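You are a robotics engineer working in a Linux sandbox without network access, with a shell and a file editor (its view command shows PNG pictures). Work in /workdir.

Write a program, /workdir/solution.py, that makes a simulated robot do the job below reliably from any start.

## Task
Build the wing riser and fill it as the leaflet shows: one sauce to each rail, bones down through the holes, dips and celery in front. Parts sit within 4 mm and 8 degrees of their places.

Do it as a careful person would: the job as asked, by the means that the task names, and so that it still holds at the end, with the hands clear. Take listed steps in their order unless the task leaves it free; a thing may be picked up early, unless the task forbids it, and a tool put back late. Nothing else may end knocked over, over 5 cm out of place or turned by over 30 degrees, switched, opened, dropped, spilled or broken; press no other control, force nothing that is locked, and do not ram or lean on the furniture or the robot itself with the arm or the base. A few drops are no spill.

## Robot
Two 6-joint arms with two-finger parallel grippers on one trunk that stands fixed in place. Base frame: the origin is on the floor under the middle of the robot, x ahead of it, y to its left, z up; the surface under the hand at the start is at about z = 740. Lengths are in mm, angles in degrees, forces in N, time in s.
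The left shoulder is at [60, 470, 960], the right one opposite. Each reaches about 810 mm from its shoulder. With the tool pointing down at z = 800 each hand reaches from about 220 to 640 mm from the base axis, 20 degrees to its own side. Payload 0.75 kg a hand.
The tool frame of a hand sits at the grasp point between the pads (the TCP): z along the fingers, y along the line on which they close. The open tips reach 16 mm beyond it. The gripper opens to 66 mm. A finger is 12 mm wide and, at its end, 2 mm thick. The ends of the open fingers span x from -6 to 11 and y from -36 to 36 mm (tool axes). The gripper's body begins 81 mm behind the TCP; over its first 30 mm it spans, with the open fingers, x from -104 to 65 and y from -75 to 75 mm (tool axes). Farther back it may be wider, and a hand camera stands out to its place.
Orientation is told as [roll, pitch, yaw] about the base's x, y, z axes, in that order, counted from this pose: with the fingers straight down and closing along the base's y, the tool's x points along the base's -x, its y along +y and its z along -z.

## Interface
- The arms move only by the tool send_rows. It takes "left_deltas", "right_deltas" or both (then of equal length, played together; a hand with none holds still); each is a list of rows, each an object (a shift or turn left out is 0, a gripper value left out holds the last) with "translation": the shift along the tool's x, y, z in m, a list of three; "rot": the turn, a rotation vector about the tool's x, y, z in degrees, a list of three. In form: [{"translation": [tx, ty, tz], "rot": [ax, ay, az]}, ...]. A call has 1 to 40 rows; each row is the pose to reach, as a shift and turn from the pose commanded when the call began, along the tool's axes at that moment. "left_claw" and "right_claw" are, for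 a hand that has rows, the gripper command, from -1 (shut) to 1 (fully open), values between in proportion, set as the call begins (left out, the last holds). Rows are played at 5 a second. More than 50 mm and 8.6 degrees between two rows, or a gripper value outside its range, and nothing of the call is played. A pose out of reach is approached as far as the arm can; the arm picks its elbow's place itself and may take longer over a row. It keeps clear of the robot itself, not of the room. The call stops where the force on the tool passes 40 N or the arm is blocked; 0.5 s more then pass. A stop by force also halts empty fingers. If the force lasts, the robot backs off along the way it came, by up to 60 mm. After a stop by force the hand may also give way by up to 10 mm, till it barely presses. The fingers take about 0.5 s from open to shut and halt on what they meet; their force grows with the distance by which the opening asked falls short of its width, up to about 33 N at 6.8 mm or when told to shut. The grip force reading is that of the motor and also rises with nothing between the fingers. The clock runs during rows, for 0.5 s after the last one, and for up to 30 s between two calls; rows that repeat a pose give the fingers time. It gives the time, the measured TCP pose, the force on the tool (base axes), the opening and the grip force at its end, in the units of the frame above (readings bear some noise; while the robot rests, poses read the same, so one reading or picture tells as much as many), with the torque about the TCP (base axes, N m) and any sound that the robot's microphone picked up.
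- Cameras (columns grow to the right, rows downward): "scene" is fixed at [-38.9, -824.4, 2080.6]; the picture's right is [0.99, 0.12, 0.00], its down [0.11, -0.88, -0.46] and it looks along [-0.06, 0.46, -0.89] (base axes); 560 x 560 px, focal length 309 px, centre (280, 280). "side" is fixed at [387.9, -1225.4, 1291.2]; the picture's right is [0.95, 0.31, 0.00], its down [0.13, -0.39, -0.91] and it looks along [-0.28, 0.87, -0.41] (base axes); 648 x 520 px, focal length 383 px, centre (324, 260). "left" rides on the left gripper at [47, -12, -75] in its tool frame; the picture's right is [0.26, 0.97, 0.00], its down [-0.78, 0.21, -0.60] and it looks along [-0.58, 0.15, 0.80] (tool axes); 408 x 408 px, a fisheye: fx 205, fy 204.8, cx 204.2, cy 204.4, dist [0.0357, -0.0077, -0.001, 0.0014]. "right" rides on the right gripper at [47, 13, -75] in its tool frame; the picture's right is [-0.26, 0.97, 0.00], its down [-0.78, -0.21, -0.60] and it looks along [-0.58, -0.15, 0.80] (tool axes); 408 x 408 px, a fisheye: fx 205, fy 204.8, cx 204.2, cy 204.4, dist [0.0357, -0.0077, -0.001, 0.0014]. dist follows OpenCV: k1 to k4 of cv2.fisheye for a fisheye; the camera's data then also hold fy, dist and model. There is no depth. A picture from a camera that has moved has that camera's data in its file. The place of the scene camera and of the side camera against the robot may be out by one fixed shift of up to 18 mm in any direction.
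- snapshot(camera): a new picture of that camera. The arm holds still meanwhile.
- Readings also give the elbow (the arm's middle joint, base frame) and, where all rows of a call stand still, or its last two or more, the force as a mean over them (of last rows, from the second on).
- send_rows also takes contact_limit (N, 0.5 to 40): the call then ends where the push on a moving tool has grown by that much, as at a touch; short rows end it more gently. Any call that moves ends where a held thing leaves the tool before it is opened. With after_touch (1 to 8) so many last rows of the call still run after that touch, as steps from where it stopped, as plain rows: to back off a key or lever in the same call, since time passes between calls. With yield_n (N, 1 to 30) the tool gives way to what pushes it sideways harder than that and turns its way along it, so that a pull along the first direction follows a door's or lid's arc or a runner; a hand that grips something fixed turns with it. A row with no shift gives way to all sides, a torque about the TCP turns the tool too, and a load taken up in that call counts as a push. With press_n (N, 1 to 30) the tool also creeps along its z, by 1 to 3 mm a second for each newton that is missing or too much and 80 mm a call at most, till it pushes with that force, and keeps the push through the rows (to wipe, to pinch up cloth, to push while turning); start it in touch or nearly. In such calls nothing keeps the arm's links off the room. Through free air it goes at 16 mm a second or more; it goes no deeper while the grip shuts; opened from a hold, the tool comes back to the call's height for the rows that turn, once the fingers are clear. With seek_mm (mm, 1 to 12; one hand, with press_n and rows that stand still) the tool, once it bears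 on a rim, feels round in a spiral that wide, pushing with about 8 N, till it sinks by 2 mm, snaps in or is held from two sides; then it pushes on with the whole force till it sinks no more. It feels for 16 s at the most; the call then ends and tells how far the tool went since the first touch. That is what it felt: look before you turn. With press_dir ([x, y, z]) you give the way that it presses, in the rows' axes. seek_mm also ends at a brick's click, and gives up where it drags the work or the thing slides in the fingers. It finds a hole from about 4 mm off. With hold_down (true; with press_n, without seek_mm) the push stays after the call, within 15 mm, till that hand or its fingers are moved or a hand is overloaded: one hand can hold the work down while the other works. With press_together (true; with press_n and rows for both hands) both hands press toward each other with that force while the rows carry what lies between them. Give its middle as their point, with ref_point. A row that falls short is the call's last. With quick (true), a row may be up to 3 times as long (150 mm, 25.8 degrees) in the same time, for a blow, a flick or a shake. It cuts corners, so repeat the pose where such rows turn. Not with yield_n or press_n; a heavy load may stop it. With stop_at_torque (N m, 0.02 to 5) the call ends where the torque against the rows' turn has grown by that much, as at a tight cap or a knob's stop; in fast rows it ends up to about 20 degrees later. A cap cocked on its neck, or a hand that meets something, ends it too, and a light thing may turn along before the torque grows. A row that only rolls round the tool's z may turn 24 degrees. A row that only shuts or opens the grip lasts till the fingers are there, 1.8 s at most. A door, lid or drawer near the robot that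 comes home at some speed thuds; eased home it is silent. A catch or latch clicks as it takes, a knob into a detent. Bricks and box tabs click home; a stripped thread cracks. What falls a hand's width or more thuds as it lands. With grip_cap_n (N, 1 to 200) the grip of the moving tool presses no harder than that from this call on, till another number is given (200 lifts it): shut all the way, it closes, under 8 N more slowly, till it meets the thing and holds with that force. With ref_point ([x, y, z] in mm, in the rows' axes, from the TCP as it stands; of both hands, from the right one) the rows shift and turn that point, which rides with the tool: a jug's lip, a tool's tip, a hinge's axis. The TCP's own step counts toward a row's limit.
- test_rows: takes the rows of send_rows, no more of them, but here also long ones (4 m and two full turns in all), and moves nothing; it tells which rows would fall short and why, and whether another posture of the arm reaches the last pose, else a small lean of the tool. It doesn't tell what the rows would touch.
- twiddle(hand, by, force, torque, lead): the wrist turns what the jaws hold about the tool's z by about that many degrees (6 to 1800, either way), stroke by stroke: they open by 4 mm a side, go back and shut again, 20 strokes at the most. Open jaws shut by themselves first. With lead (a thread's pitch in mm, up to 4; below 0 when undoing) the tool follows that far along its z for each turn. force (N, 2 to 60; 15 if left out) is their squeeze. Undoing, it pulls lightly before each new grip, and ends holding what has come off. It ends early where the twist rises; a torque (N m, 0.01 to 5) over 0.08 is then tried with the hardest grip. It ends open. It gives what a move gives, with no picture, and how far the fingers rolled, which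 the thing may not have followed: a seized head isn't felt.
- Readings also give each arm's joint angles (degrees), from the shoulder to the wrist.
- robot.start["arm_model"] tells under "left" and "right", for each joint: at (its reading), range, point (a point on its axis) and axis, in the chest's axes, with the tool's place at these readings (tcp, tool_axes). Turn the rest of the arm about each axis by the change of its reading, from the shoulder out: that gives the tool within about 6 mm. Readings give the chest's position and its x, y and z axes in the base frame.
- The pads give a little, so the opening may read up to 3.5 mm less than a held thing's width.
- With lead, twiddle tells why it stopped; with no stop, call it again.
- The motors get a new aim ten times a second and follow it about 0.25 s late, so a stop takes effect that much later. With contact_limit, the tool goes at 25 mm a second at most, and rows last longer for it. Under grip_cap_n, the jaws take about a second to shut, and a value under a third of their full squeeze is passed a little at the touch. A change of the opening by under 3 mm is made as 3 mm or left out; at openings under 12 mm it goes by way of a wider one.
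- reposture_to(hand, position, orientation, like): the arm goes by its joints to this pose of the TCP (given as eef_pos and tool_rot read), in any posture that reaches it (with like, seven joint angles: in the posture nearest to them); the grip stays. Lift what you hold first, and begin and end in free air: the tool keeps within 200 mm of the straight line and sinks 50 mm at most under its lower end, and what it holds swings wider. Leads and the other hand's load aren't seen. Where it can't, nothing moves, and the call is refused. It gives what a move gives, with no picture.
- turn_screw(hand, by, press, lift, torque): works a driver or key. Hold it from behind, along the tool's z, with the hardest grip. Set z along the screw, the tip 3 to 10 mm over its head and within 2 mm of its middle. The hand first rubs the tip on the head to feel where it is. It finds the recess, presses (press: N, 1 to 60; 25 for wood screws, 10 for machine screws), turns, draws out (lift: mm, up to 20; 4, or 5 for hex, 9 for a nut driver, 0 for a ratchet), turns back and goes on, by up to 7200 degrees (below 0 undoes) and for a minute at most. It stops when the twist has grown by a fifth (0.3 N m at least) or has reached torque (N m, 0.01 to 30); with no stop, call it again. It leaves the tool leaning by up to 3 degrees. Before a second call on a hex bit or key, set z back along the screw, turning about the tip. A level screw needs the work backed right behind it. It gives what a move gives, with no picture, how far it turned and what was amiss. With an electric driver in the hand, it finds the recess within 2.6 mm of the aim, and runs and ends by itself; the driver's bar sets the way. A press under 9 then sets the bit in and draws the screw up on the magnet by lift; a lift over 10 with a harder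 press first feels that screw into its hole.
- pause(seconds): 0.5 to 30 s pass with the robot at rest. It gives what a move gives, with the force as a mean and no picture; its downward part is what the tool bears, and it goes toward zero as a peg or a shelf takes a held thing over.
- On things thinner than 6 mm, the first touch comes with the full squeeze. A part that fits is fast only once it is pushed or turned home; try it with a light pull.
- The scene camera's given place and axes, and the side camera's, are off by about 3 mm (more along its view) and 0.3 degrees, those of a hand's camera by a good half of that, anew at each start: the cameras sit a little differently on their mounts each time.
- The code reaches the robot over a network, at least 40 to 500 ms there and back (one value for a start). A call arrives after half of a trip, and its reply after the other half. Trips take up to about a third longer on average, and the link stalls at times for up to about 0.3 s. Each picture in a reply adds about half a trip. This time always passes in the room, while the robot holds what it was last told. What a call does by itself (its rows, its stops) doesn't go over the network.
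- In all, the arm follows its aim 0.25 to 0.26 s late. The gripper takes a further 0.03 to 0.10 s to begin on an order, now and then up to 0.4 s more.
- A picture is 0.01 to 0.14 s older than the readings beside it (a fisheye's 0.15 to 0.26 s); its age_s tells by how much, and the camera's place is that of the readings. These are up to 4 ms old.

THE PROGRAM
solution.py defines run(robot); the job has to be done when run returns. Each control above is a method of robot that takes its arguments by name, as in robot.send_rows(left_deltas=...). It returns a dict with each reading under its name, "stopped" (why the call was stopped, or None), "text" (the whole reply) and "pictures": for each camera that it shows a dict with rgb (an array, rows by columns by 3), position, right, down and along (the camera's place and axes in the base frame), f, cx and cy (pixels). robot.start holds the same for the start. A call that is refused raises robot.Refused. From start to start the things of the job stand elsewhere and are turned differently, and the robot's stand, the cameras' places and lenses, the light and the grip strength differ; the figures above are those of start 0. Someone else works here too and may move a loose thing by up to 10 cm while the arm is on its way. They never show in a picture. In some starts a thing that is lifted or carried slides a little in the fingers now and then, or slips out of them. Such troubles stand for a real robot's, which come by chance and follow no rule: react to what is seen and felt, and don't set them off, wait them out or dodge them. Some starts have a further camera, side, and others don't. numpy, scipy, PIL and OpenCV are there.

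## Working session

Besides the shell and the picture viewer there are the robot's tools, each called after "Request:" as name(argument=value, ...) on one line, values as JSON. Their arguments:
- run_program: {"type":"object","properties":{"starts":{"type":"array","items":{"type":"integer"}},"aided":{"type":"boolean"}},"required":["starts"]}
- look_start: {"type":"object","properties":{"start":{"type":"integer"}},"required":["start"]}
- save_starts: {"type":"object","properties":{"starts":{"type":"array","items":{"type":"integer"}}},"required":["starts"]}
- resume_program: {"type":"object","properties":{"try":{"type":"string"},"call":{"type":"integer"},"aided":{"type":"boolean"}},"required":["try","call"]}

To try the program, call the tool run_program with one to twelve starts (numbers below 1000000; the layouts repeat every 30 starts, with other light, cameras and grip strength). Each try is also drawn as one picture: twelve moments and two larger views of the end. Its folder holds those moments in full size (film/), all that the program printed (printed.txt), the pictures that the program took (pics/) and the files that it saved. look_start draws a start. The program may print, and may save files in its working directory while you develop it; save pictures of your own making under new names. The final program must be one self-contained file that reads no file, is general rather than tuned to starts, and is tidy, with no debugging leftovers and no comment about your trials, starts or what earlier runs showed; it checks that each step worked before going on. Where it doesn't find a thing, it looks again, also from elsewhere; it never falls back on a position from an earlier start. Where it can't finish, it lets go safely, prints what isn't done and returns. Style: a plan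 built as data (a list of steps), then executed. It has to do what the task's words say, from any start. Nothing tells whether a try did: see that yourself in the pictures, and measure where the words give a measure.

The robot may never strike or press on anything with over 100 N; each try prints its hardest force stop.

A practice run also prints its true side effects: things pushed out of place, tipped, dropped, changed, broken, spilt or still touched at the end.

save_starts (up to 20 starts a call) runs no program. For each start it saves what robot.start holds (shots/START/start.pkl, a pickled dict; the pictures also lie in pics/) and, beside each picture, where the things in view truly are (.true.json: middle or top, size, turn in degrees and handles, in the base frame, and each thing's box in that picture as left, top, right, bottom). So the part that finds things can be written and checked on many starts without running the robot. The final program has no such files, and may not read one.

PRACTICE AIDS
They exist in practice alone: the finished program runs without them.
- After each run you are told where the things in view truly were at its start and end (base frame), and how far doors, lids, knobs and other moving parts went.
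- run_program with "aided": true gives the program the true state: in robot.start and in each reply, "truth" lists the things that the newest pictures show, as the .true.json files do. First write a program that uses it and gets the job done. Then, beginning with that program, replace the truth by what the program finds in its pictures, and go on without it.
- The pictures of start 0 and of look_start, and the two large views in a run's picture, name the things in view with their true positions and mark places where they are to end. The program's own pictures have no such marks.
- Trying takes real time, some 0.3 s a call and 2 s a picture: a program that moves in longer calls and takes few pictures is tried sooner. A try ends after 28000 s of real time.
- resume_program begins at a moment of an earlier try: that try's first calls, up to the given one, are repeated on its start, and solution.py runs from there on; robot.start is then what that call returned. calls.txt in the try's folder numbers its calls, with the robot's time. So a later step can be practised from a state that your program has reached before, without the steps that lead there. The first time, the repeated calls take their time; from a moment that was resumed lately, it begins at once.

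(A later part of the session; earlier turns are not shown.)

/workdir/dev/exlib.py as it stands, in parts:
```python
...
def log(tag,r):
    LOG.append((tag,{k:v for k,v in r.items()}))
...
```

View /tmp/v.png

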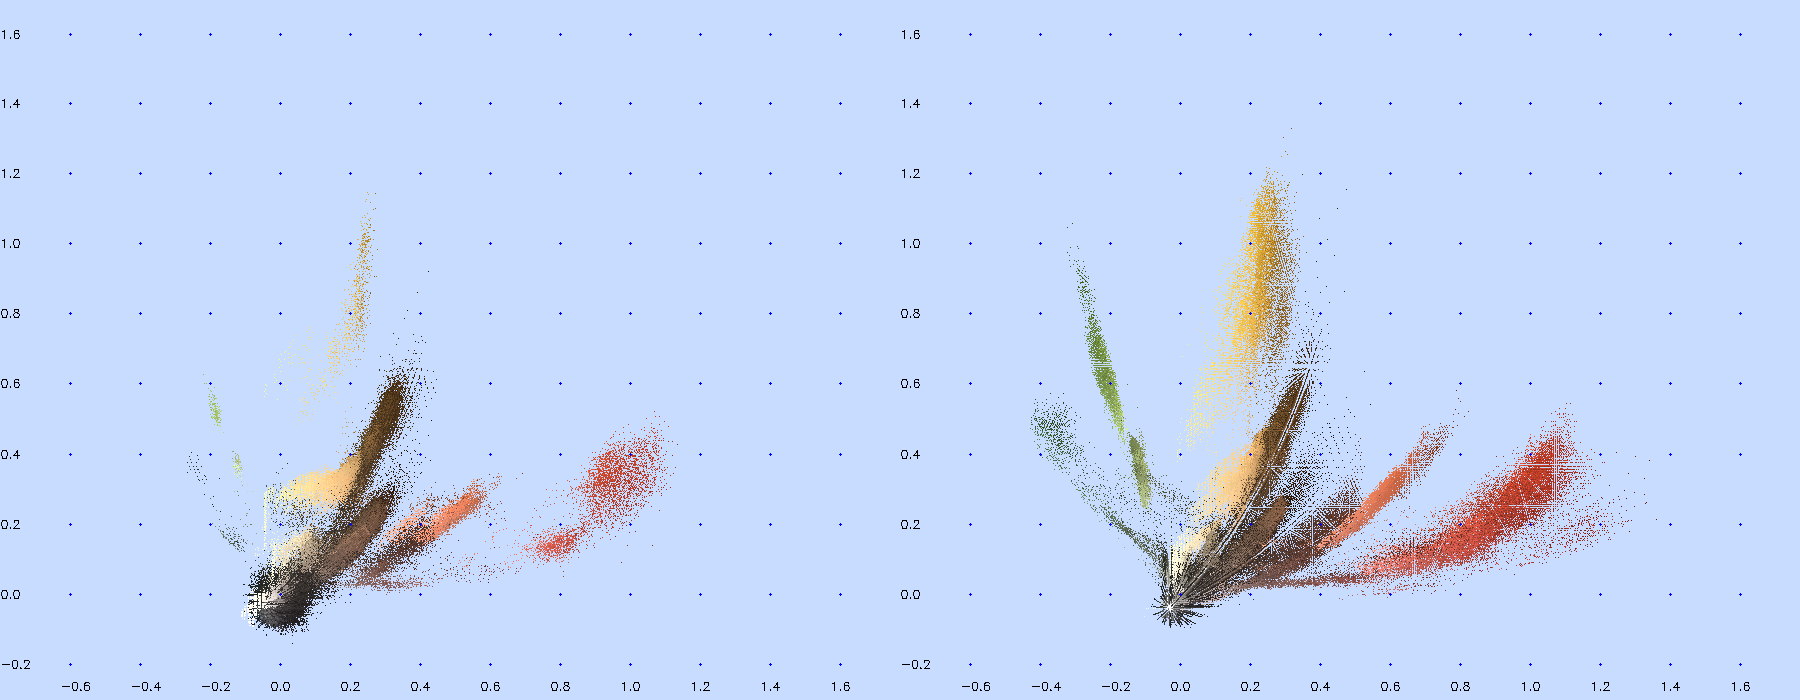

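```bash
mkdir -p /workdir/src && cd /workdir/src && cat > a_geometry.py <<'EOF'
"""Build the wing riser and fill it as the leaflet shows.

The hand cameras match models of the parts to their pictures.  One Kalman filter holds
the poses of the parts together with the errors of both arms, so every picture also
calibrates the arm that took it.  Lengths are in mm, angles in degrees.
"""
import itertools
from collections import namedtuple

import cv2
import numpy as np
from scipy.spatial import ConvexHull
from scipy.spatial.transform import Rotation

# ---------------------------------------------------------------- geometry

X, Y, Z = np.eye(3)
RAD = np.pi / 180
TABLE = 740.0


def unit(v):
    v = np.asarray(v, float)
    return v / (np.linalg.norm(v, axis=-1, keepdims=True) + 1e-12)


def skew(v):
    return np.array([[0, -v[2], v[1]], [v[2], 0, -v[0]], [-v[1], v[0], 0]])


def rot(vector):
    """Rotation matrix of a rotation vector."""
    return cv2.Rodrigues(np.asarray(vector, float) * RAD)[0]


def rotvec(matrix):
    return Rotation.from_matrix(matrix).as_rotvec() / RAD


def angle(a, b):
    return np.arccos(np.clip(unit(a) @ unit(b), -1, 1)) / RAD


def wrap(degrees):
    return (degrees + 180) % 360 - 180


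def pose(place=(0, 0, 0), turn=None):
    m = np.eye(4)
    m[:3, 3] = place
    if turn is not None:
        m[:3, :3] = turn if np.ndim(turn) == 2 else rot(turn)
    return m


def inverse(m):
    return pose(-m[:3, :3].T @ m[:3, 3], m[:3, :3].T)


def apply(m, points):
    return np.asarray(points, float) @ m[:3, :3].T + m[:3, 3]


def shifted(m, by):
    return pose(by) @ m


def turned(m, vector, about):
    r = rot(vector)
    return pose(about - r @ about, r) @ m


def small_pose(twist):
    """Pose of a twist: a rotation vector, then a shift."""
    return pose(twist[3:], twist[:3])


def twist_of(m):
    return np.r_[rotvec(m[:3, :3]), m[:3, 3]]


def adjoint(m):
    """Carries a twist given in the frame m over to the frame in which m is given."""
    r = m[:3, :3]
    a = np.zeros((6, 6))
    a[:3, :3] = a[3:, 3:] = r
    a[3:, :3] = skew(m[:3, 3]) @ r * RAD
    return a


def blend(a, b, share):
    return pose(a[:3, 3] + share * (b[:3, 3] - a[:3, 3]),
                rot(share * rotvec(b[:3, :3] @ a[:3, :3].T)) @ a[:3, :3])


def frame(z_axis, y_hint, place=(0, 0, 0)):
    z = unit(z_axis)
    x = unit(np.cross(y_hint, z))
    return pose(place, np.c_[x, np.cross(z, x), z])


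def heading(degrees):
    return np.array([np.cos(degrees * RAD), np.sin(degrees * RAD), 0])


def bearing(v):
    return np.arctan2(v[1], v[0]) / RAD


# ---------------------------------------------------------------- kinematics

FINGERS_DOWN = np.diag([-1.0, 1, -1])
UPPER_ARM, UPPER_ARM_BEND, FOREARM, HAND = 305.85, 11.23, 300.0, 199.75
JOINT_LOW = np.array([-170, -100, 14, -170, -100, -170.0])
JOINT_HIGH = np.array([170, 69, 165, 170, 121, 170.0])
SIDE = {"left": -1, "right": 1}


def shoulder(hand):
    return np.array([60, -470.0 * SIDE[hand], 960])


def forward(hand, q):
    """The tool's pose, and each joint's axis and a point on it."""
    s = SIDE[hand]
    waist = rot(Z * s * q[0])
    forearm = waist @ rot(Y * (q[1] + q[2]))
    rolled = forearm @ rot(Z * s * q[3])
    tool = rolled @ rot(Y * q[4]) @ rot(Z * s * q[5])
    root = shoulder(hand)
    elbow = root + waist @ rot(Y * (q[1] + UPPER_ARM_BEND))[:, 2] * UPPER_ARM
    wrist = elbow + forearm[:, 2] * FOREARM
    axes = np.array([s * Z, waist[:, 1], waist[:, 1], s * forearm[:, 2], rolled[:, 1], s * tool[:, 2]])
    points = np.array([root, root, elbow, wrist, wrist, wrist])
    return pose(wrist + tool[:, 2] * HAND, tool), axes, points


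def solve(hand, tools):
    """Joint angles for tool poses (..., 4, 4): both wrist postures, NaN where out of reach."""
    s = SIDE[hand]
    w = tools[..., :3, 3] - tools[..., :3, 2] * HAND - shoulder(hand)
    d = np.linalg.norm(w, axis=-1)
    waist = np.arctan2(w[..., 1], w[..., 0])
    with np.errstate(invalid="ignore"):
        line = np.arccos(w[..., 2] / d)
        upper = line - np.arccos((UPPER_ARM ** 2 + d * d - FOREARM ** 2) / (2 * UPPER_ARM * d))
        fore = line + np.arccos((FOREARM ** 2 + d * d - UPPER_ARM ** 2) / (2 * FOREARM * d))
    cw, sw, cf, sf = np.cos(waist), np.sin(waist), np.cos(fore), np.sin(fore)
    to_forearm = np.stack([np.stack([cf * cw, cf * sw, -sf], -1), np.stack([-sw, cw, 0 * sw], -1),
                           np.stack([sf * cw, sf * sw, cf], -1)], -2)
    m = to_forearm @ tools[..., :3, :3]
    upper = upper - UPPER_ARM_BEND * RAD
    first = np.stack([s * waist, upper, fore - upper, s * np.arctan2(m[..., 1, 2], m[..., 0, 2]),
                      np.arccos(np.clip(m[..., 2, 2], -1, 1)), s * np.arctan2(m[..., 2, 1], -m[..., 2, 0])], -1) / RAD
    second = wrap(first * [1, 1, 1, 1, -1, 1] + [0, 0, 0, 180, 0, 180])
    return np.stack([first, second], -2)


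def solve_near(hand, tool, like):
    both = solve(hand, tool)
    return both[np.argmin(np.nan_to_num(np.abs(both - like)).sum(1))]


def within_limits(q, spare=0.0):
    return np.all((q >= JOINT_LOW + spare) & (q <= JOINT_HIGH - spare), axis=-1)


EOF
cat > b_shapes.py <<'EOF'
# ---------------------------------------------------------------- the parts' shapes

CUES = ("walnut", "wood", "light", "yellow", "brown", "red", "bone", "green", "pale")


class Shape:
    """Edge samples for the cameras, and solids for occlusion and clearance.

    A sample is a point with the normals of its two faces and the colour cue of its inside.
    It counts where it lies on the outline; a rim counts whenever its first face is in view.
    """

    def __init__(self, roughness=0.15):
        self.roughness = roughness
        self.samples, self.solids = [], []

    def sample(self, point, first, second, cue, rim=False):
        self.samples.append([*point, *unit(first), *unit(second), CUES.index(cue), rim])

    def line(self, a, b, first, second, cue, rim=False, step=3.0):
        a, b = np.array(a, float), np.array(b, float)
        length = np.linalg.norm(b - a)
        for t in np.linspace(2, length - 2, max(int(length / step), 1)):
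            self.sample(a + (b - a) * t / length, first, second, cue, rim)

    def prism(self, outline, u, v, low, high, cue, step=3.0):
        """An anticlockwise outline in the plane of u and v, drawn out along their cross product."""
        w = np.cross(u, v)
        corners = [a * u + b * v for a, b in outline]
        ends = corners[1:] + corners[:1]
        normals = [np.cross(b - a, w) for a, b in zip(corners, ends)]
        for i, (a, b) in enumerate(zip(corners, ends)):
            self.line(a + low * w, b + low * w, -w, normals[i], cue, step=step)
            self.line(a + high * w, b + high * w, w, normals[i], cue, step=step)
            if np.cross(normals[i - 1], normals[i]) @ w > 0:
                self.line(a + low * w, a + high * w, normals[i - 1], normals[i], cue, step=step)

    def lathe(self, foot, profile, cue, around=24, step=3.0):
        """An upright body of revolution; the profile lists (radius, height) from the bottom up."""
        profile = np.array(profile, float)
        spans = np.diff(profile, axis=0)
        normals = unit(spans[:, ::-1] * [1, -1])
        half = 180 / around
        for a in np.arange(around) * 2 * half:
            def lift(flat, off=0.0):
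                return flat[0] * heading(a + off) + flat[1] * Z
            for i, span in enumerate(spans):
                if i and normals[i - 1, 0] * normals[i, 1] > normals[i - 1, 1] * normals[i, 0]:
                    self.sample(foot + lift(profile[i]), lift(normals[i - 1]), lift(normals[i]), cue)
                count = int(round(abs(span[1]) / step))
                for t in (np.arange(count) + 0.5) / max(count, 1):
                    self.sample(foot + lift(profile[i] + t * span), lift(normals[i], -half), lift(normals[i], half), cue)

    def round_hole(self, centre, radius, count):
        for a in np.arange(count) * 360 / count:
            self.sample(centre + radius * heading(a), Z, -heading(a), "light", rim=True)

    def square_hole(self, x0, x1, y0, y1, z):
        corners = np.array([[x0, y0, z], [x1, y0, z], [x1, y1, z], [x0, y1, z]])
        for a, b in zip(corners, np.roll(corners, -1, 0)):
            self.line(a, b, Z, np.cross(Z, b - a), "light", rim=True, step=4)

    def solid(self, low, high, rounded=False):
        """A box, or the ellipsoid that fits it."""
        low, high = np.array(low, float), np.array(high, float)
        self.solids.append([*(low + high) / 2, *(high - low) / 2, rounded])

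    def done(self):
        table, solids = np.array(self.samples), np.array(self.solids)
        self.points, self.first, self.second = table[:, :3], table[:, 3:6], table[:, 6:9]
        self.cue, self.rim = table[:, 9].astype(int), table[:, 10] > 0
        self.centres, self.halves, self.rounded = solids[:, :3], solids[:, 3:6], solids[:, 6] > 0
        self.cloud = self.points[np.unique(np.round(self.points / 4), axis=0, return_index=True)[1]]
        self.middle = (self.points.min(0) + self.points.max(0)) / 2
        self.radius = np.linalg.norm(self.points - self.middle, axis=1).max()
        return self


def rectangle(x, y):
    return [(-x, -y), (x, -y), (x, y), (-x, y)]


# The board's frame lies in the middle of its top, with x to its back.  The other frames lie
# under the middle of the part, but a lollipop's is in its meat, with the bone along -z.
BOARD_THICKNESS = 20.0
RISER_X, GROOVE_Y, GROOVE_DEPTH = 40.0, 98.0, 12.0
FRONT_X, POCKET_PITCH, POCKET_DEPTH, CELERY_Y = -78.0, 62.0, 5.0, 115.0
STEP_RUN, STEP_TOPS, PEG_HEIGHT = 46.0, (54.0, 79.0, 104.0), 13.0
RAIL_THICKNESS, HOLE_PITCH = 10.0, 60.0
PAN_HEIGHT = 16.0
MEAT_RADIUS, BONE_END = 17.0, 63.0
CUP_RADIUS, CUP_HEIGHT = 23.0, 30.0
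TRAY = TABLE + 4


def board_shape():
    s = Shape()
    s.prism(rectangle(120, 135), X, Y, -BOARD_THICKNESS, 0, "walnut", step=4)
    for side in (-1, 1):
        s.square_hole(RISER_X - 69.7, RISER_X + 69.7, side * GROOVE_Y - 5.2, side * GROOVE_Y + 5.2, 0)
        s.square_hole(FRONT_X - 37, FRONT_X + 37, side * CELERY_Y - 11.5, side * CELERY_Y + 11.5, 0)
    for k in (-1, 0, 1):
        s.round_hole(np.array([FRONT_X, k * POCKET_PITCH, 0]), 22.7, 28)
    s.solid((-120, -135, -BOARD_THICKNESS), (120, 135, 0))
    return s.done()


def side_shape():
    s = Shape()
    low, middle, high = STEP_TOPS
    s.prism([(-69, 0), (69, 0), (69, high), (23, high), (23, middle), (-23, middle), (-23, low), (-69, low)],
            X, Z, -4.5, 4.5, "wood")
    for k, top in enumerate(STEP_TOPS):
        x = (k - 1) * STEP_RUN
        s.solid((x - 23, -4.5, 0), (x + 23, 4.5, top))
        s.solid((x - 3, -3, top), (x + 3, 3, top + PEG_HEIGHT))
        s.lathe(np.array([x, 0, top]), [(3.5, 2), (3.5, 10), (2.5, 12.3), (0, 13)], "wood", around=12)
    return s.done()


def rail_shape():
    s = Shape()
    s.prism(rectangle(18, 113), X, Y, 0, RAIL_THICKNESS, "wood")
    for k in (-1, 0, 1):
        s.round_hole(np.array([0, k * HOLE_PITCH, RAIL_THICKNESS]), 6.5, 16)
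    for k in (-1, 1):
        s.round_hole(np.array([0, k * GROOVE_Y, RAIL_THICKNESS]), 4.2, 12)
    s.solid((-18, -113, 0), (18, 113, RAIL_THICKNESS))
    return s.done()


def pan_shape():
    s = Shape(roughness=0.4)
    for k in (-1, 1):
        s.line((k * 65, -72, 15), (k * 65, 72, 15), Z, k * X, "light", rim=True)
        s.line((-52, k * 85, 15), (52, k * 85, 15), Z, k * Y, "light", rim=True)
        s.solid((k * 63.5 - 1.5, -83, 0), (k * 63.5 + 1.5, 83, PAN_HEIGHT))
        s.solid((-63, k * 83.5 - 1.5, 0), (63, k * 83.5 + 1.5, PAN_HEIGHT))
    s.solid((-63, -83, 0), (63, 83, 1.5))
    return s.done()


def lollipop_shape(colour):
    s = Shape(roughness=0.6)
    arc = np.radians(np.arange(-60, 91, 15))
    s.lathe(np.zeros(3), np.c_[MEAT_RADIUS * np.cos(arc), 20 * np.sin(arc)], colour)
    s.lathe(np.zeros(3), [(0, -BONE_END), (4, -62), (5.3, -58), (4, -48), (4, -22)], "bone", around=16)
    s.solid((-MEAT_RADIUS, -MEAT_RADIUS, -20), (MEAT_RADIUS, MEAT_RADIUS, 20), rounded=True)
    s.solid((-3.5, -3.5, -BONE_END), (3.5, 3.5, -18))
    return s.done()


def cup_shape(colour):
    s = Shape(roughness=0.3)
    s.lathe(np.zeros(3), [(0, 0), (19, 0), (CUP_RADIUS, CUP_HEIGHT), (0, CUP_HEIGHT)], colour, around=36)
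    s.solid((-15, -15, 0), (15, 15, CUP_HEIGHT))
    return s.done()


def celery_shape():
    s = Shape(roughness=0.4)
    s.prism([(-4, 0), (4, 0), (8, 5), (8, 10), (-8, 10), (-8, 5)], Y, Z, -33, 33, "green")
    s.solid((-33, -7, 0), (33, 7, 9))
    return s.done()


# A finger's corners, with y counted outward from its pad, and the rest of the hand in tool axes.
FINGER = np.array([(x, y, z) for x, z, ys in [(8, 17, (0, 2.5)), (0, 16, (0, 2.5)), (11, 0, (1, 8.5)), (-6, 0, (1, 8.5)),
                                              (18.5, -33, (5, 21)), (24, -43, (6, 26)), (24, -53, (6, 26)),
                                              (-22, -52, (6, 25)), (19, -81, (6, 26)), (-17, -81, (6, 26))] for y in ys], float)


EOF
cat > c_vision.py <<'EOF'
# ---------------------------------------------------------------- pictures

def ramp(value, zero, one):
    return np.clip((value - zero) / (one - zero), 0, 1)


def grey_point(rgb):
    """A camera's colour cast, taken from the grey room."""
    smooth = cv2.GaussianBlur(rgb, (0, 0), 1).astype(np.float32)
    grey = smooth[(rgb.max(2) < 235) & (rgb.min(2) > 80)]
    return np.median(grey / grey[:, 1:2], axis=0)


def colour_cues(rgb, grey):
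    """One map for each of CUES: how much a pixel looks like that material."""
    smooth = cv2.GaussianBlur(rgb.astype(np.float32), (0, 0), 0.8)
    burnt = ramp(smooth.min(2, keepdims=True), 235, 252)
    f = np.log(smooth / (grey + (1 - grey) * burnt) + 6).astype(np.float32)
    u, v = f[..., 0] - f[..., 1], f[..., 1] - f[..., 2]
    hue, strength, level = np.arctan2(v, u) / RAD, np.hypot(u, v), f.mean(2)

    def band(a, b, c, d):
        return ramp(hue, a, b) * ramp(hue, d, c)

    maps = {
        "walnut": band(5, 22, 47, 56) * ramp(strength, 0.04, 0.11) * ramp(strength, 0.62, 0.52) * ramp(level, 3.2, 3.6),
        "wood": band(44, 53, 92, 102) * ramp(strength, 0.15, 0.25) * ramp(strength, 0.85, 0.7),
        "light": level * 2,
        "yellow": band(60, 68, 95, 105) * ramp(strength, 0.35, 0.55),
        "brown": band(-20, 0, 30, 40) * ramp(strength, 0.1, 0.2) * ramp(strength, 0.75, 0.6),
        "red": band(-15, -3, 28, 36) * ramp(strength, 0.4, 0.62),
        "bone": band(36, 48, 92, 108) * ramp(strength, 0.06, 0.14) * ramp(strength, 0.55, 0.4) * ramp(level, 3.9, 4.4),
        "green": band(92, 101, 150, 170) * ramp(strength, 0.1, 0.22),
        "pale": band(55, 72, 115, 135) * ramp(strength, 0.02, 0.06) * ramp(strength, 0.25, 0.18) * ramp(level, 4.3, 4.7),
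    }
    return np.stack([maps[name] for name in CUES]).astype(np.float32)


class Picture:
    """A hand camera's picture, with its fisheye lens and a mask for the hand's own fingers."""

    def __init__(self, data, grey, mount, width):
        self.rgb = data["rgb"]
        self.focal = np.array([data["f"], data.get("fy", data["f"])])
        self.centre = np.array([data["cx"], data["cy"]])
        self.dist = np.asarray(data["dist"], float)
        self.colour = cv2.GaussianBlur(self.rgb.astype(np.float32), (0, 0), 0.6)
        self.cues = colour_cues(self.rgb, grey)
        self.clear = self.clear_of_hand(inverse(mount), width)

    def project(self, points):
        off = np.hypot(points[..., 0], points[..., 1]) + 1e-9
        theta = np.minimum(np.arctan2(off, points[..., 2]), 1.7)
        bent = theta * np.polyval([*self.dist[::-1], 1], theta ** 2)
        return points[..., :2] * (bent / off)[..., None] * self.focal + self.centre

    def rays(self, pixels):
        flat = (np.asarray(pixels, float) - self.centre) / self.focal
        theta = bent = np.linalg.norm(flat, axis=-1, keepdims=True) + 1e-9
        for _ in range(5):
            theta = bent / np.polyval([*self.dist[::-1], 1], theta ** 2)
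        return np.concatenate([flat / bent * np.sin(theta), np.cos(theta)], -1)

    def clear_of_hand(self, to_camera, width):
        mask = np.zeros(self.rgb.shape[:2], np.uint8)
        cv2.circle(mask, tuple(np.round(self.centre).astype(int).tolist()), int(1.1 * self.focal[0]), 1, -1)
        for side in (-1, 1):
            corners = self.project(apply(to_camera, (FINGER + Y * width / 2) * [1, side, 1]))
            tip, base = corners[FINGER[:, 2] > -40], corners[FINGER[:, 2] < -30]
            for piece in (tip, base):
                cv2.fillConvexPoly(mask, cv2.convexHull(np.round(piece).astype(np.int32)), 0)
        rim = np.array([(-22, y, -77.5) for y in np.linspace(-300, 300, 121)])
        edge = self.project(apply(to_camera, rim))
        outline = np.vstack([edge, [edge[-1, 0], 1000], [edge[0, 0], 1000]])
        cv2.fillPoly(mask, [np.round(outline).astype(np.int32)], 0)
        mask[[0, -1]] = mask[:, [0, -1]] = 0
        return cv2.erode(mask, np.ones((5, 5), np.uint8)).astype(np.float32)


def lookup(image, pixels):
    """The image's values at an array of pixels, 0 outside it."""
    flat = np.asarray(pixels, np.float32)
    return cv2.remap(image, flat if flat.ndim == 3 else flat[None], None, cv2.INTER_LINEAR)[slice(None) if flat.ndim == 3 else 0]


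def hidden(points, eye, bodies):
    """Which points lie behind one of the bodies, each a shape and its pose."""
    out = np.zeros(len(points), bool)
    for shape, where in bodies:
        back = inverse(where)
        start = apply(back, eye)
        way = apply(back, points) - start
        reach = 1 - 1.0 / np.linalg.norm(way, axis=1)
        nearest = np.clip(((shape.middle - start) * way).sum(1) / (way * way).sum(1), 0, 1)
        near = np.flatnonzero(np.linalg.norm(start + way * nearest[:, None] - shape.middle, axis=1) < shape.radius)
        if not len(near):
            continue
        for centre, half, rounded in zip(shape.centres, shape.halves, shape.rounded):
            scale = half * 0.93 if rounded else half - 0.3
            o, d = (start - centre) / scale, way[near] / scale + 1e-12
            if rounded:
                t = np.clip(-(d @ o) / (d * d).sum(1), 0, reach[near])
                out[near] |= np.linalg.norm(o + d * t[:, None], axis=1) < 1
            else:
                a, b = (-1 - o) / d, (1 - o) / d
                enter, leave = np.minimum(a, b).max(1), np.maximum(a, b).min(1)
                out[near] |= (enter < leave) & (enter < reach[near]) & (leave > 0)
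    return out


Match = namedtuple("Match", "twist information seen edges inside misfit")
NO_MATCH = Match(None, None, 0, 0.0, 0.0, 0.0)
SPREAD = np.random.default_rng(0).standard_normal((400, 6))


class Outline:
    """The visible edge samples of a shape at one pose, and the edges that the picture has near them."""

    def __init__(self, picture, shape, in_camera, others, covariance):
        eye = inverse(in_camera)[:3, 3]
        view = unit(eye - shape.points)
        a, b = (shape.first * view).sum(1), (shape.second * view).sum(1)
        index = np.flatnonzero(np.where(shape.rim, a > 0.2, a * b < 0))
        pixels = picture.project(apply(in_camera, shape.points[index]))
        spaced = np.unique(np.round(pixels / 3.5), axis=0, return_index=True)[1]
        index = index[spaced[lookup(picture.clear, pixels[spaced]) > 0.99]] if len(index) else index
        index = index[~hidden(apply(in_camera, shape.points[index]), np.zeros(3), others + [(shape, in_camera)])]
        self.count = len(index)
        if self.count < 6:
            return
        points, a, b = shape.points[index], a[index, None], b[index, None]
        outward = unit((shape.second[index] * a - shape.first[index] * b) * np.sign(a))
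        along = np.cross(outward, view[index])
        self.pixels = picture.project(apply(in_camera, points))
        tangent = unit(picture.project(apply(in_camera, points + 0.05 * along)) - self.pixels)
        self.normal = tangent[:, ::-1] * [1, -1]
        gain = ((picture.project(apply(in_camera, points + 0.05 * outward)) - self.pixels) * self.normal).sum(1) / 0.05
        self.normal *= np.sign(gain)[:, None]
        self.gain = np.abs(gain)
        self.slope = np.c_[np.cross(points, outward) * RAD, outward] * self.gain[:, None]
        self.spread = np.sqrt(np.einsum("ij,jk,ik->i", self.slope, covariance, self.slope))
        self.cue, self.index = shape.cue[index], index
        self.search(picture, int(np.clip(3 * np.percentile(self.spread, 80) + 3, 4, 45)))

    def search(self, picture, reach):
        steps = np.arange(-reach - 3, reach + 4)
        across = self.pixels[:, None] + self.normal[:, None] * steps[:, None]
        sideways = self.normal[:, None, ::-1] * [1, -1]
        colour = sum(lookup(picture.colour, across + k * sideways) for k in (-1, 0, 1)) / 3
        cue = np.zeros(across.shape[:2], np.float32)
        for k in np.unique(self.cue):
            cue[self.cue == k] = lookup(picture.cues[k], across[self.cue == k])
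        clear = lookup(picture.clear, across) > 0.99
        change = np.linalg.norm(colour[:, 2:] - colour[:, :-2], axis=2)
        before, here, after = change[:, 1:-3], change[:, 2:-2], change[:, 3:-1]
        inner, outer = (cue[:, :-6] + cue[:, 1:-5]) / 2, (cue[:, 6:] + cue[:, 5:-1]) / 2
        peak = (here >= before) & (here > after) & clear[:, 1:-5] & clear[:, 5:-1]
        self.strength = peak * ramp(here, 4, 16) * ramp(inner - outer, 0.12, 0.5)
        self.offset = steps[3:-3] + np.clip((before - after) / (2 * (before - 2 * here + after) - 1e-6), -0.5, 0.5)
        self.inner, self.reach = inner, reach

    def scores(self, shifts, blur):
        """How well the edges agree with each row of predicted shifts."""
        soft = np.zeros_like(self.strength)
        size = int(2.5 * blur) + 1
        padded = np.pad(self.strength, ((0, 0), (size, size)))
        for k in range(-size, size + 1):
            soft = np.maximum(soft, padded[:, size + k:padded.shape[1] - size + k] * np.exp(-0.5 * (k / blur) ** 2))
        column = np.clip(np.round(shifts).astype(int) + self.reach, 0, 2 * self.reach)
        return soft[np.arange(self.count), column].sum(-1)

    def refine(self, twist, prior, stiffness, noise, widths):
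        """Robust least squares against a prior twist; gives the twist, its information and each sample's share."""
        rows = np.arange(self.count)
        for width in widths:
            shift = self.slope @ twist
            share = self.strength / (1 + ((self.offset - shift[:, None]) / (width * noise[:, None])) ** 2) ** 2
            best = share.argmax(1)
            share, target = share[rows, best], self.offset[rows, best]
            weighted = self.slope * (share / (max(width / 2, 1) * noise) ** 2)[:, None]
            information = weighted.T @ self.slope
            twist = np.linalg.solve(information + stiffness, weighted.T @ target + stiffness @ prior)
        return twist, information, share


def match(picture, shape, in_camera, others, covariance):
    """Fit a shape to a picture; the covariance and the twist found are in the shape's frame."""
    stiffness = np.linalg.inv(covariance)
    total, spread = np.zeros(6), covariance
    for _ in range(4):
        outline = Outline(picture, shape, in_camera @ small_pose(total), others, spread)
        if outline.count < 6:
            return NO_MATCH
        noise = np.hypot(0.6, shape.roughness * outline.gain)
        width = np.percentile(outline.spread, 70)
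        starts = [np.zeros(6)]
        if width > 1.5:
            tries = SPREAD @ np.linalg.cholesky(spread).T
            score = outline.scores(tries @ outline.slope.T, max(1.2, width / 3)) - (SPREAD ** 2).sum(1)
            starts += list(tries[np.argsort(-score)[:4]])
        widths = np.geomspace(max(width, 3), 2, 8)
        fits = [outline.refine(start, -total, stiffness, noise, widths) for start in starts]
        step, information, share = max(fits, key=lambda f: f[2].sum() - 0.5 * (total + f[0]) @ stiffness @ (total + f[0]))
        total = twist_of(small_pose(total) @ small_pose(step))
        shift = outline.slope @ step
        if np.abs(shift).max() < 2.5:
            break
        spread = 6 * np.linalg.inv(information + 5 * stiffness)
    column = np.clip(np.round(shift).astype(int) + outline.reach, 0, 2 * outline.reach)
    coloured = outline.cue != CUES.index("light")
    inside = outline.inner[np.arange(outline.count), column][coloured]
    return Match(total, information, outline.count, float((share > 0.25).mean()),
                 float(inside.mean()) if len(inside) else 1.0, float(total @ stiffness @ total))


EOF
cd ../dev; cat > load.py <<'EOF'
import glob,os,pickle,sys
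_src=''.join(open(f).read() for f in sorted(glob.glob('/workdir/src/[a-z]_*.py')))
open('/tmp/_all.py','w').write(_src)
exec(compile(_src,'/tmp/_all.py','exec'))
np.set_printoptions(precision=2,suppress=True,linewidth=170)
def save(im,f='/tmp/v.png'): cv2.imwrite(f,np.ascontiguousarray(im[...,::-1]))
def tile(ims,c):
    ims=list(ims)+[ims[0]*0]*(-len(ims)%c); return np.vstack([np.hstack(ims[i:i+c]) for i in range(0,len(ims),c)])
def read_tool(r,h): return pose(r[h+'_eef_pos'],Rotation.from_euler('xyz',r[h+'_tool_rot'],degrees=True).as_matrix()@FINGERS_DOWN)
def read_q(r,h): return solve_near(h,read_tool(r,h),np.array(r[h+'_joint angles'])[[0,1,3,4,5,6]])
def cam_pose(p):
    U,_,V=np.linalg.svd(np.c_[p['right'],p['down'],p['along']]); return pose(p['position'],U@V)
def things(r):
    t=r['truth']; return t['things'] if isinstance(t,dict) else t
def overlay(pic,bodies,s=2,color=(0,255,0),im=None):
    if im is None:
        im=cv2.resize(pic.rgb,None,fx=s,fy=s,interpolation=cv2.INTER_CUBIC)
        c,_=cv2.findContours(cv2.resize(pic.clear,None,fx=s,fy=s).astype(np.uint8),cv2.RETR_LIST,cv2.CHAIN_APPROX_NONE); cv2.drawContours(im,c,-1,(0,120,255),1)
    for i,(sh,M) in enumerate(bodies):
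        o=Outline(pic,sh,M,bodies[:i]+bodies[i+1:],np.eye(6)*.01)
        if o.count>=6:
            for u in o.pixels: cv2.circle(im,tuple(np.round(((u+.5)*s-.5)*16).astype(int).tolist()),10 if s>1.5 else 4,color,-1,cv2.LINE_AA,4)
    return im
EOF
cat > m6.py <<'EOF'
from load import *
import time
O=pickle.load(open('/tmp/fits2.pkl','rb')); B=board_shape(); ims=[]
for (s,h),recs in O.items():
    st=pickle.load(open(f'../shots/{s}/start.pkl','rb')); g=grey_point(st['pictures'][h]['rgb']); mount=inverse(read_tool(st,h))@cam_pose(st['pictures'][h])
    out=[]
    for r,M,mask in recs[:8]:
        t=time.time(); pic=Picture(r['pictures'][h],g,mount,66); t1=time.time()
        M=M@pose((0,0,-2))
        m=match(pic,B,M,[],np.diag([2,2,2,5,5,5.])**2); out.append('%d %.2f %.2f'%(m.seen,m.edges,m.inside))
    print(s,h,out,t1-t,time.time()-t1)
    ims.append(overlay(pic,[(B,M@small_pose(m.twist))],1.5))
save(tile(ims[:6],3))
EOF
python3 m6.py
```

```text
0 right ['398 0.69 0.81', '456 0.78 0.81', '386 0.81 0.87', '375 0.70 0.82', '366 0.82 0.95', '478 0.76 0.79', '434 0.79 0.84', '396 0.78 0.85'] 0.01936483383178711 0.007993698120117188
0 left ['461 0.79 0.85', '413 0.83 0.96', '455 0.86 0.88', '436 0.77 0.84', '467 0.74 0.87', '398 0.87 0.87', '450 0.83 0.90', '372 0.82 0.89'] 0.018647193908691406 0.008868217468261719
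3 right ['406 0.73 0.85', '389 0.76 0.86', '369 0.78 0.86', '397 0.86 0.89', '481 0.72 0.76', '439 0.75 0.84', '391 0.79 0.89', '419 0.77 0.88'] 0.019046306610107422 0.009319067001342773
3 left ['452 0.77 0.88', '417 0.79 0.99', '451 0.88 0.96', '437 0.78 0.92', '455 0.80 0.90', '402 0.88 0.90', '448 0.82 0.93', '381 0.83 0.93'] 0.018895387649536133 0.008807182312011719
10 right ['390 0.73 0.82', '384 0.77 0.91', '391 0.75 0.82', '351 0.85 0.93', '477 0.77 0.79', '441 0.79 0.87', '412 0.78 0.91', '437 0.68 0.86'] 0.01874709129333496 0.009190797805786133
10 left ['464 0.81 0.88', '418 0.88 0.89', '466 0.83 0.93', '389 0.83 0.89', '435 0.78 0.85', '465 0.78 0.89', '415 0.73 0.90', '404 0.78 0.98'] 0.018862009048461914 0.009958982467651367
27 right ['384 0.72 0.82', '374 0.74 0.90', '400 0.71 0.83', '346 0.80 0.97', '451 0.80 0.91', '444 0.78 0.83', '417 0.71 0.83', '419 0.68 0.88'] 0.018499135971069336 0.00826263427734375
27 left ['403 0.81 0.97', '454 0.87 0.89', '428 0.79 0.86', '463 0.77 0.86', '407 0.87 0.86', '459 0.82 0.89', '381 0.81 0.84', '442 0.78 0.84'] 0.019896507263183594 0.009070634841918945
```

View /tmp/v.png

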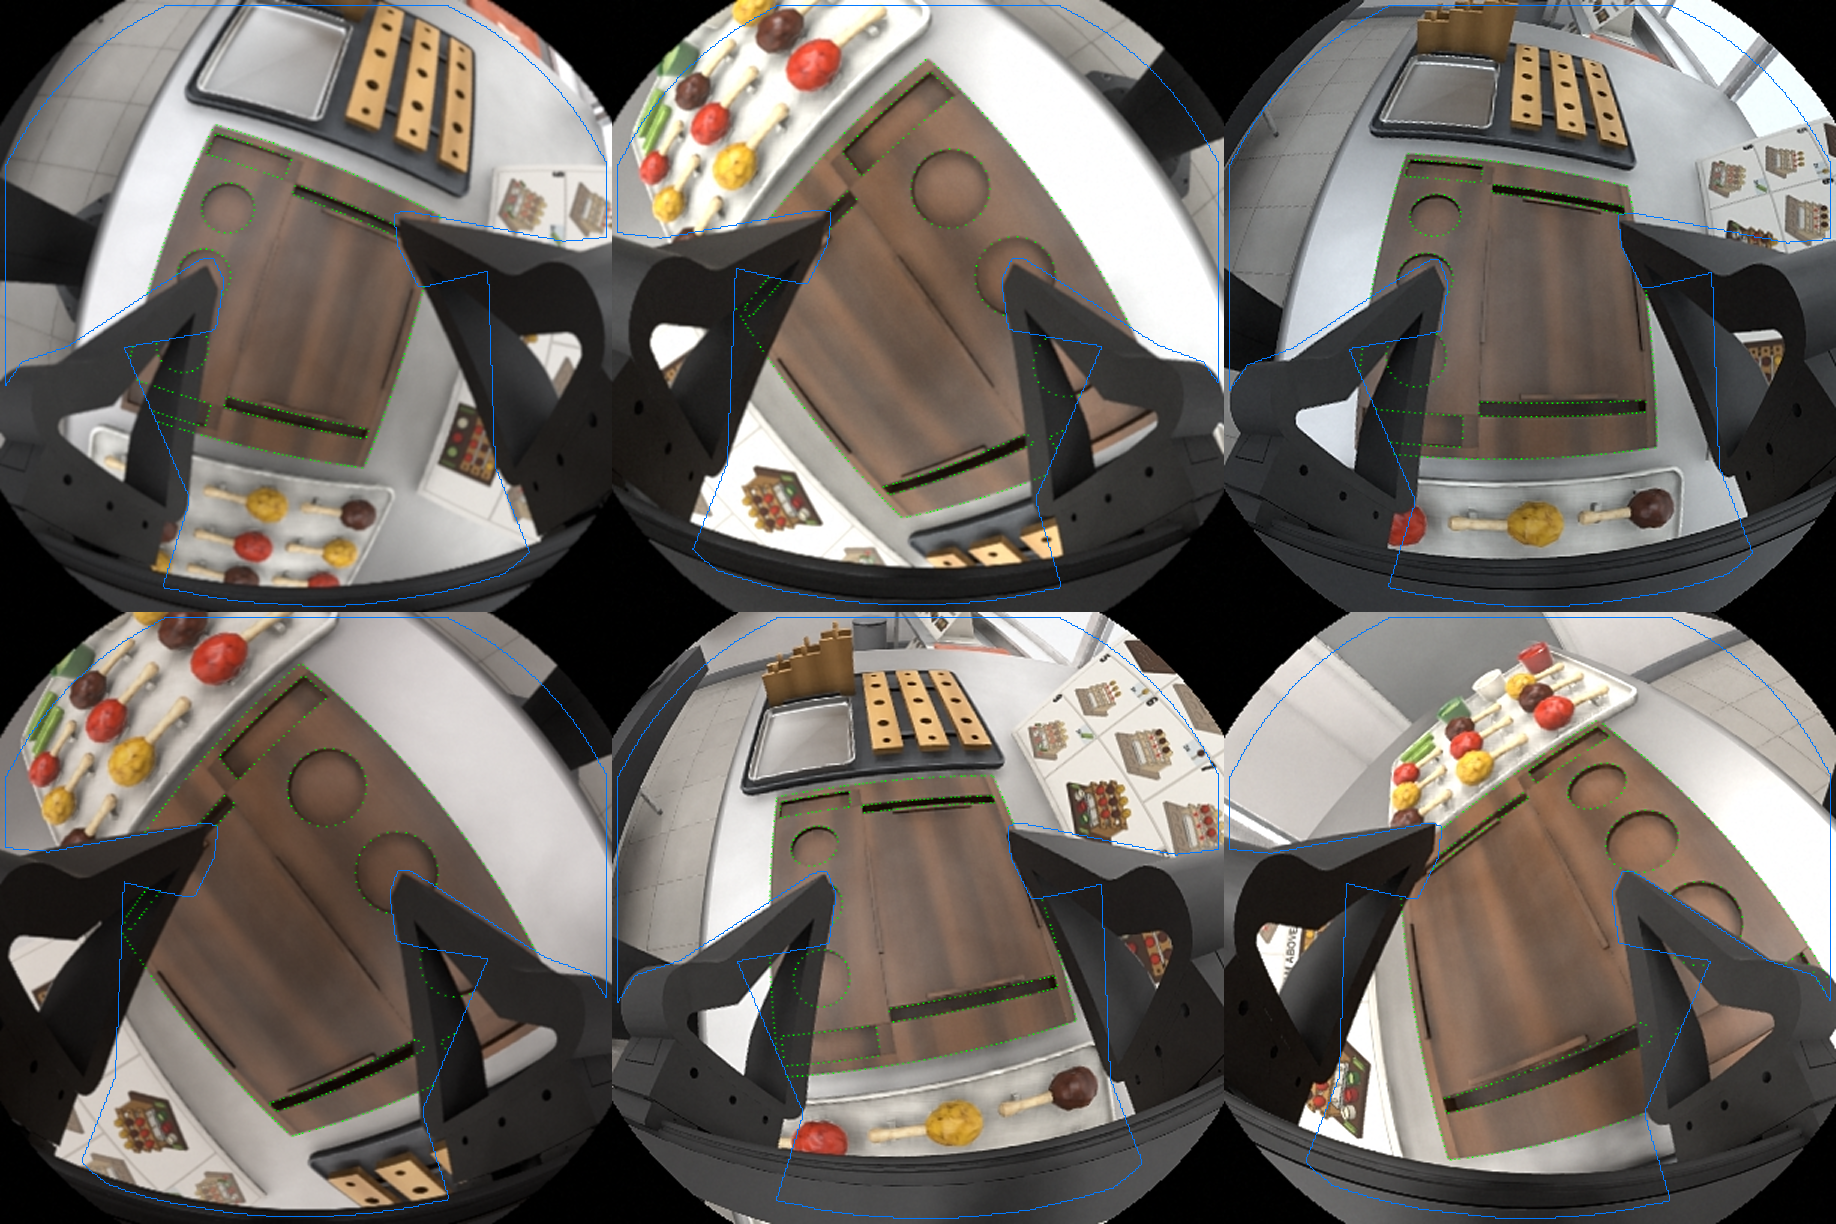

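```bash
cd /workdir; ls; ls src dev runs; wc -l src/*.py
```

```text
dev
pics
runs
shots
solution.py
src
start0
dev:
ex1.py
ex2.py
ex3.py
ex4.py
exlib.py
fitb.py
fitc.py
load.py
m1.py
m2.py
m3.py
m4.py
m5.py
m6.py
sheet.py
v0.py

runs:
003_start4
004_start0
005_start0
006_start0
006_start10
006_start27
006_start3
007_start10
008_start10

src:
a_geometry.py
b_shapes.py
c_vision.py
  167 src/a_geometry.py
  172 src/b_shapes.py
  215 src/c_vision.py
  554 total
```

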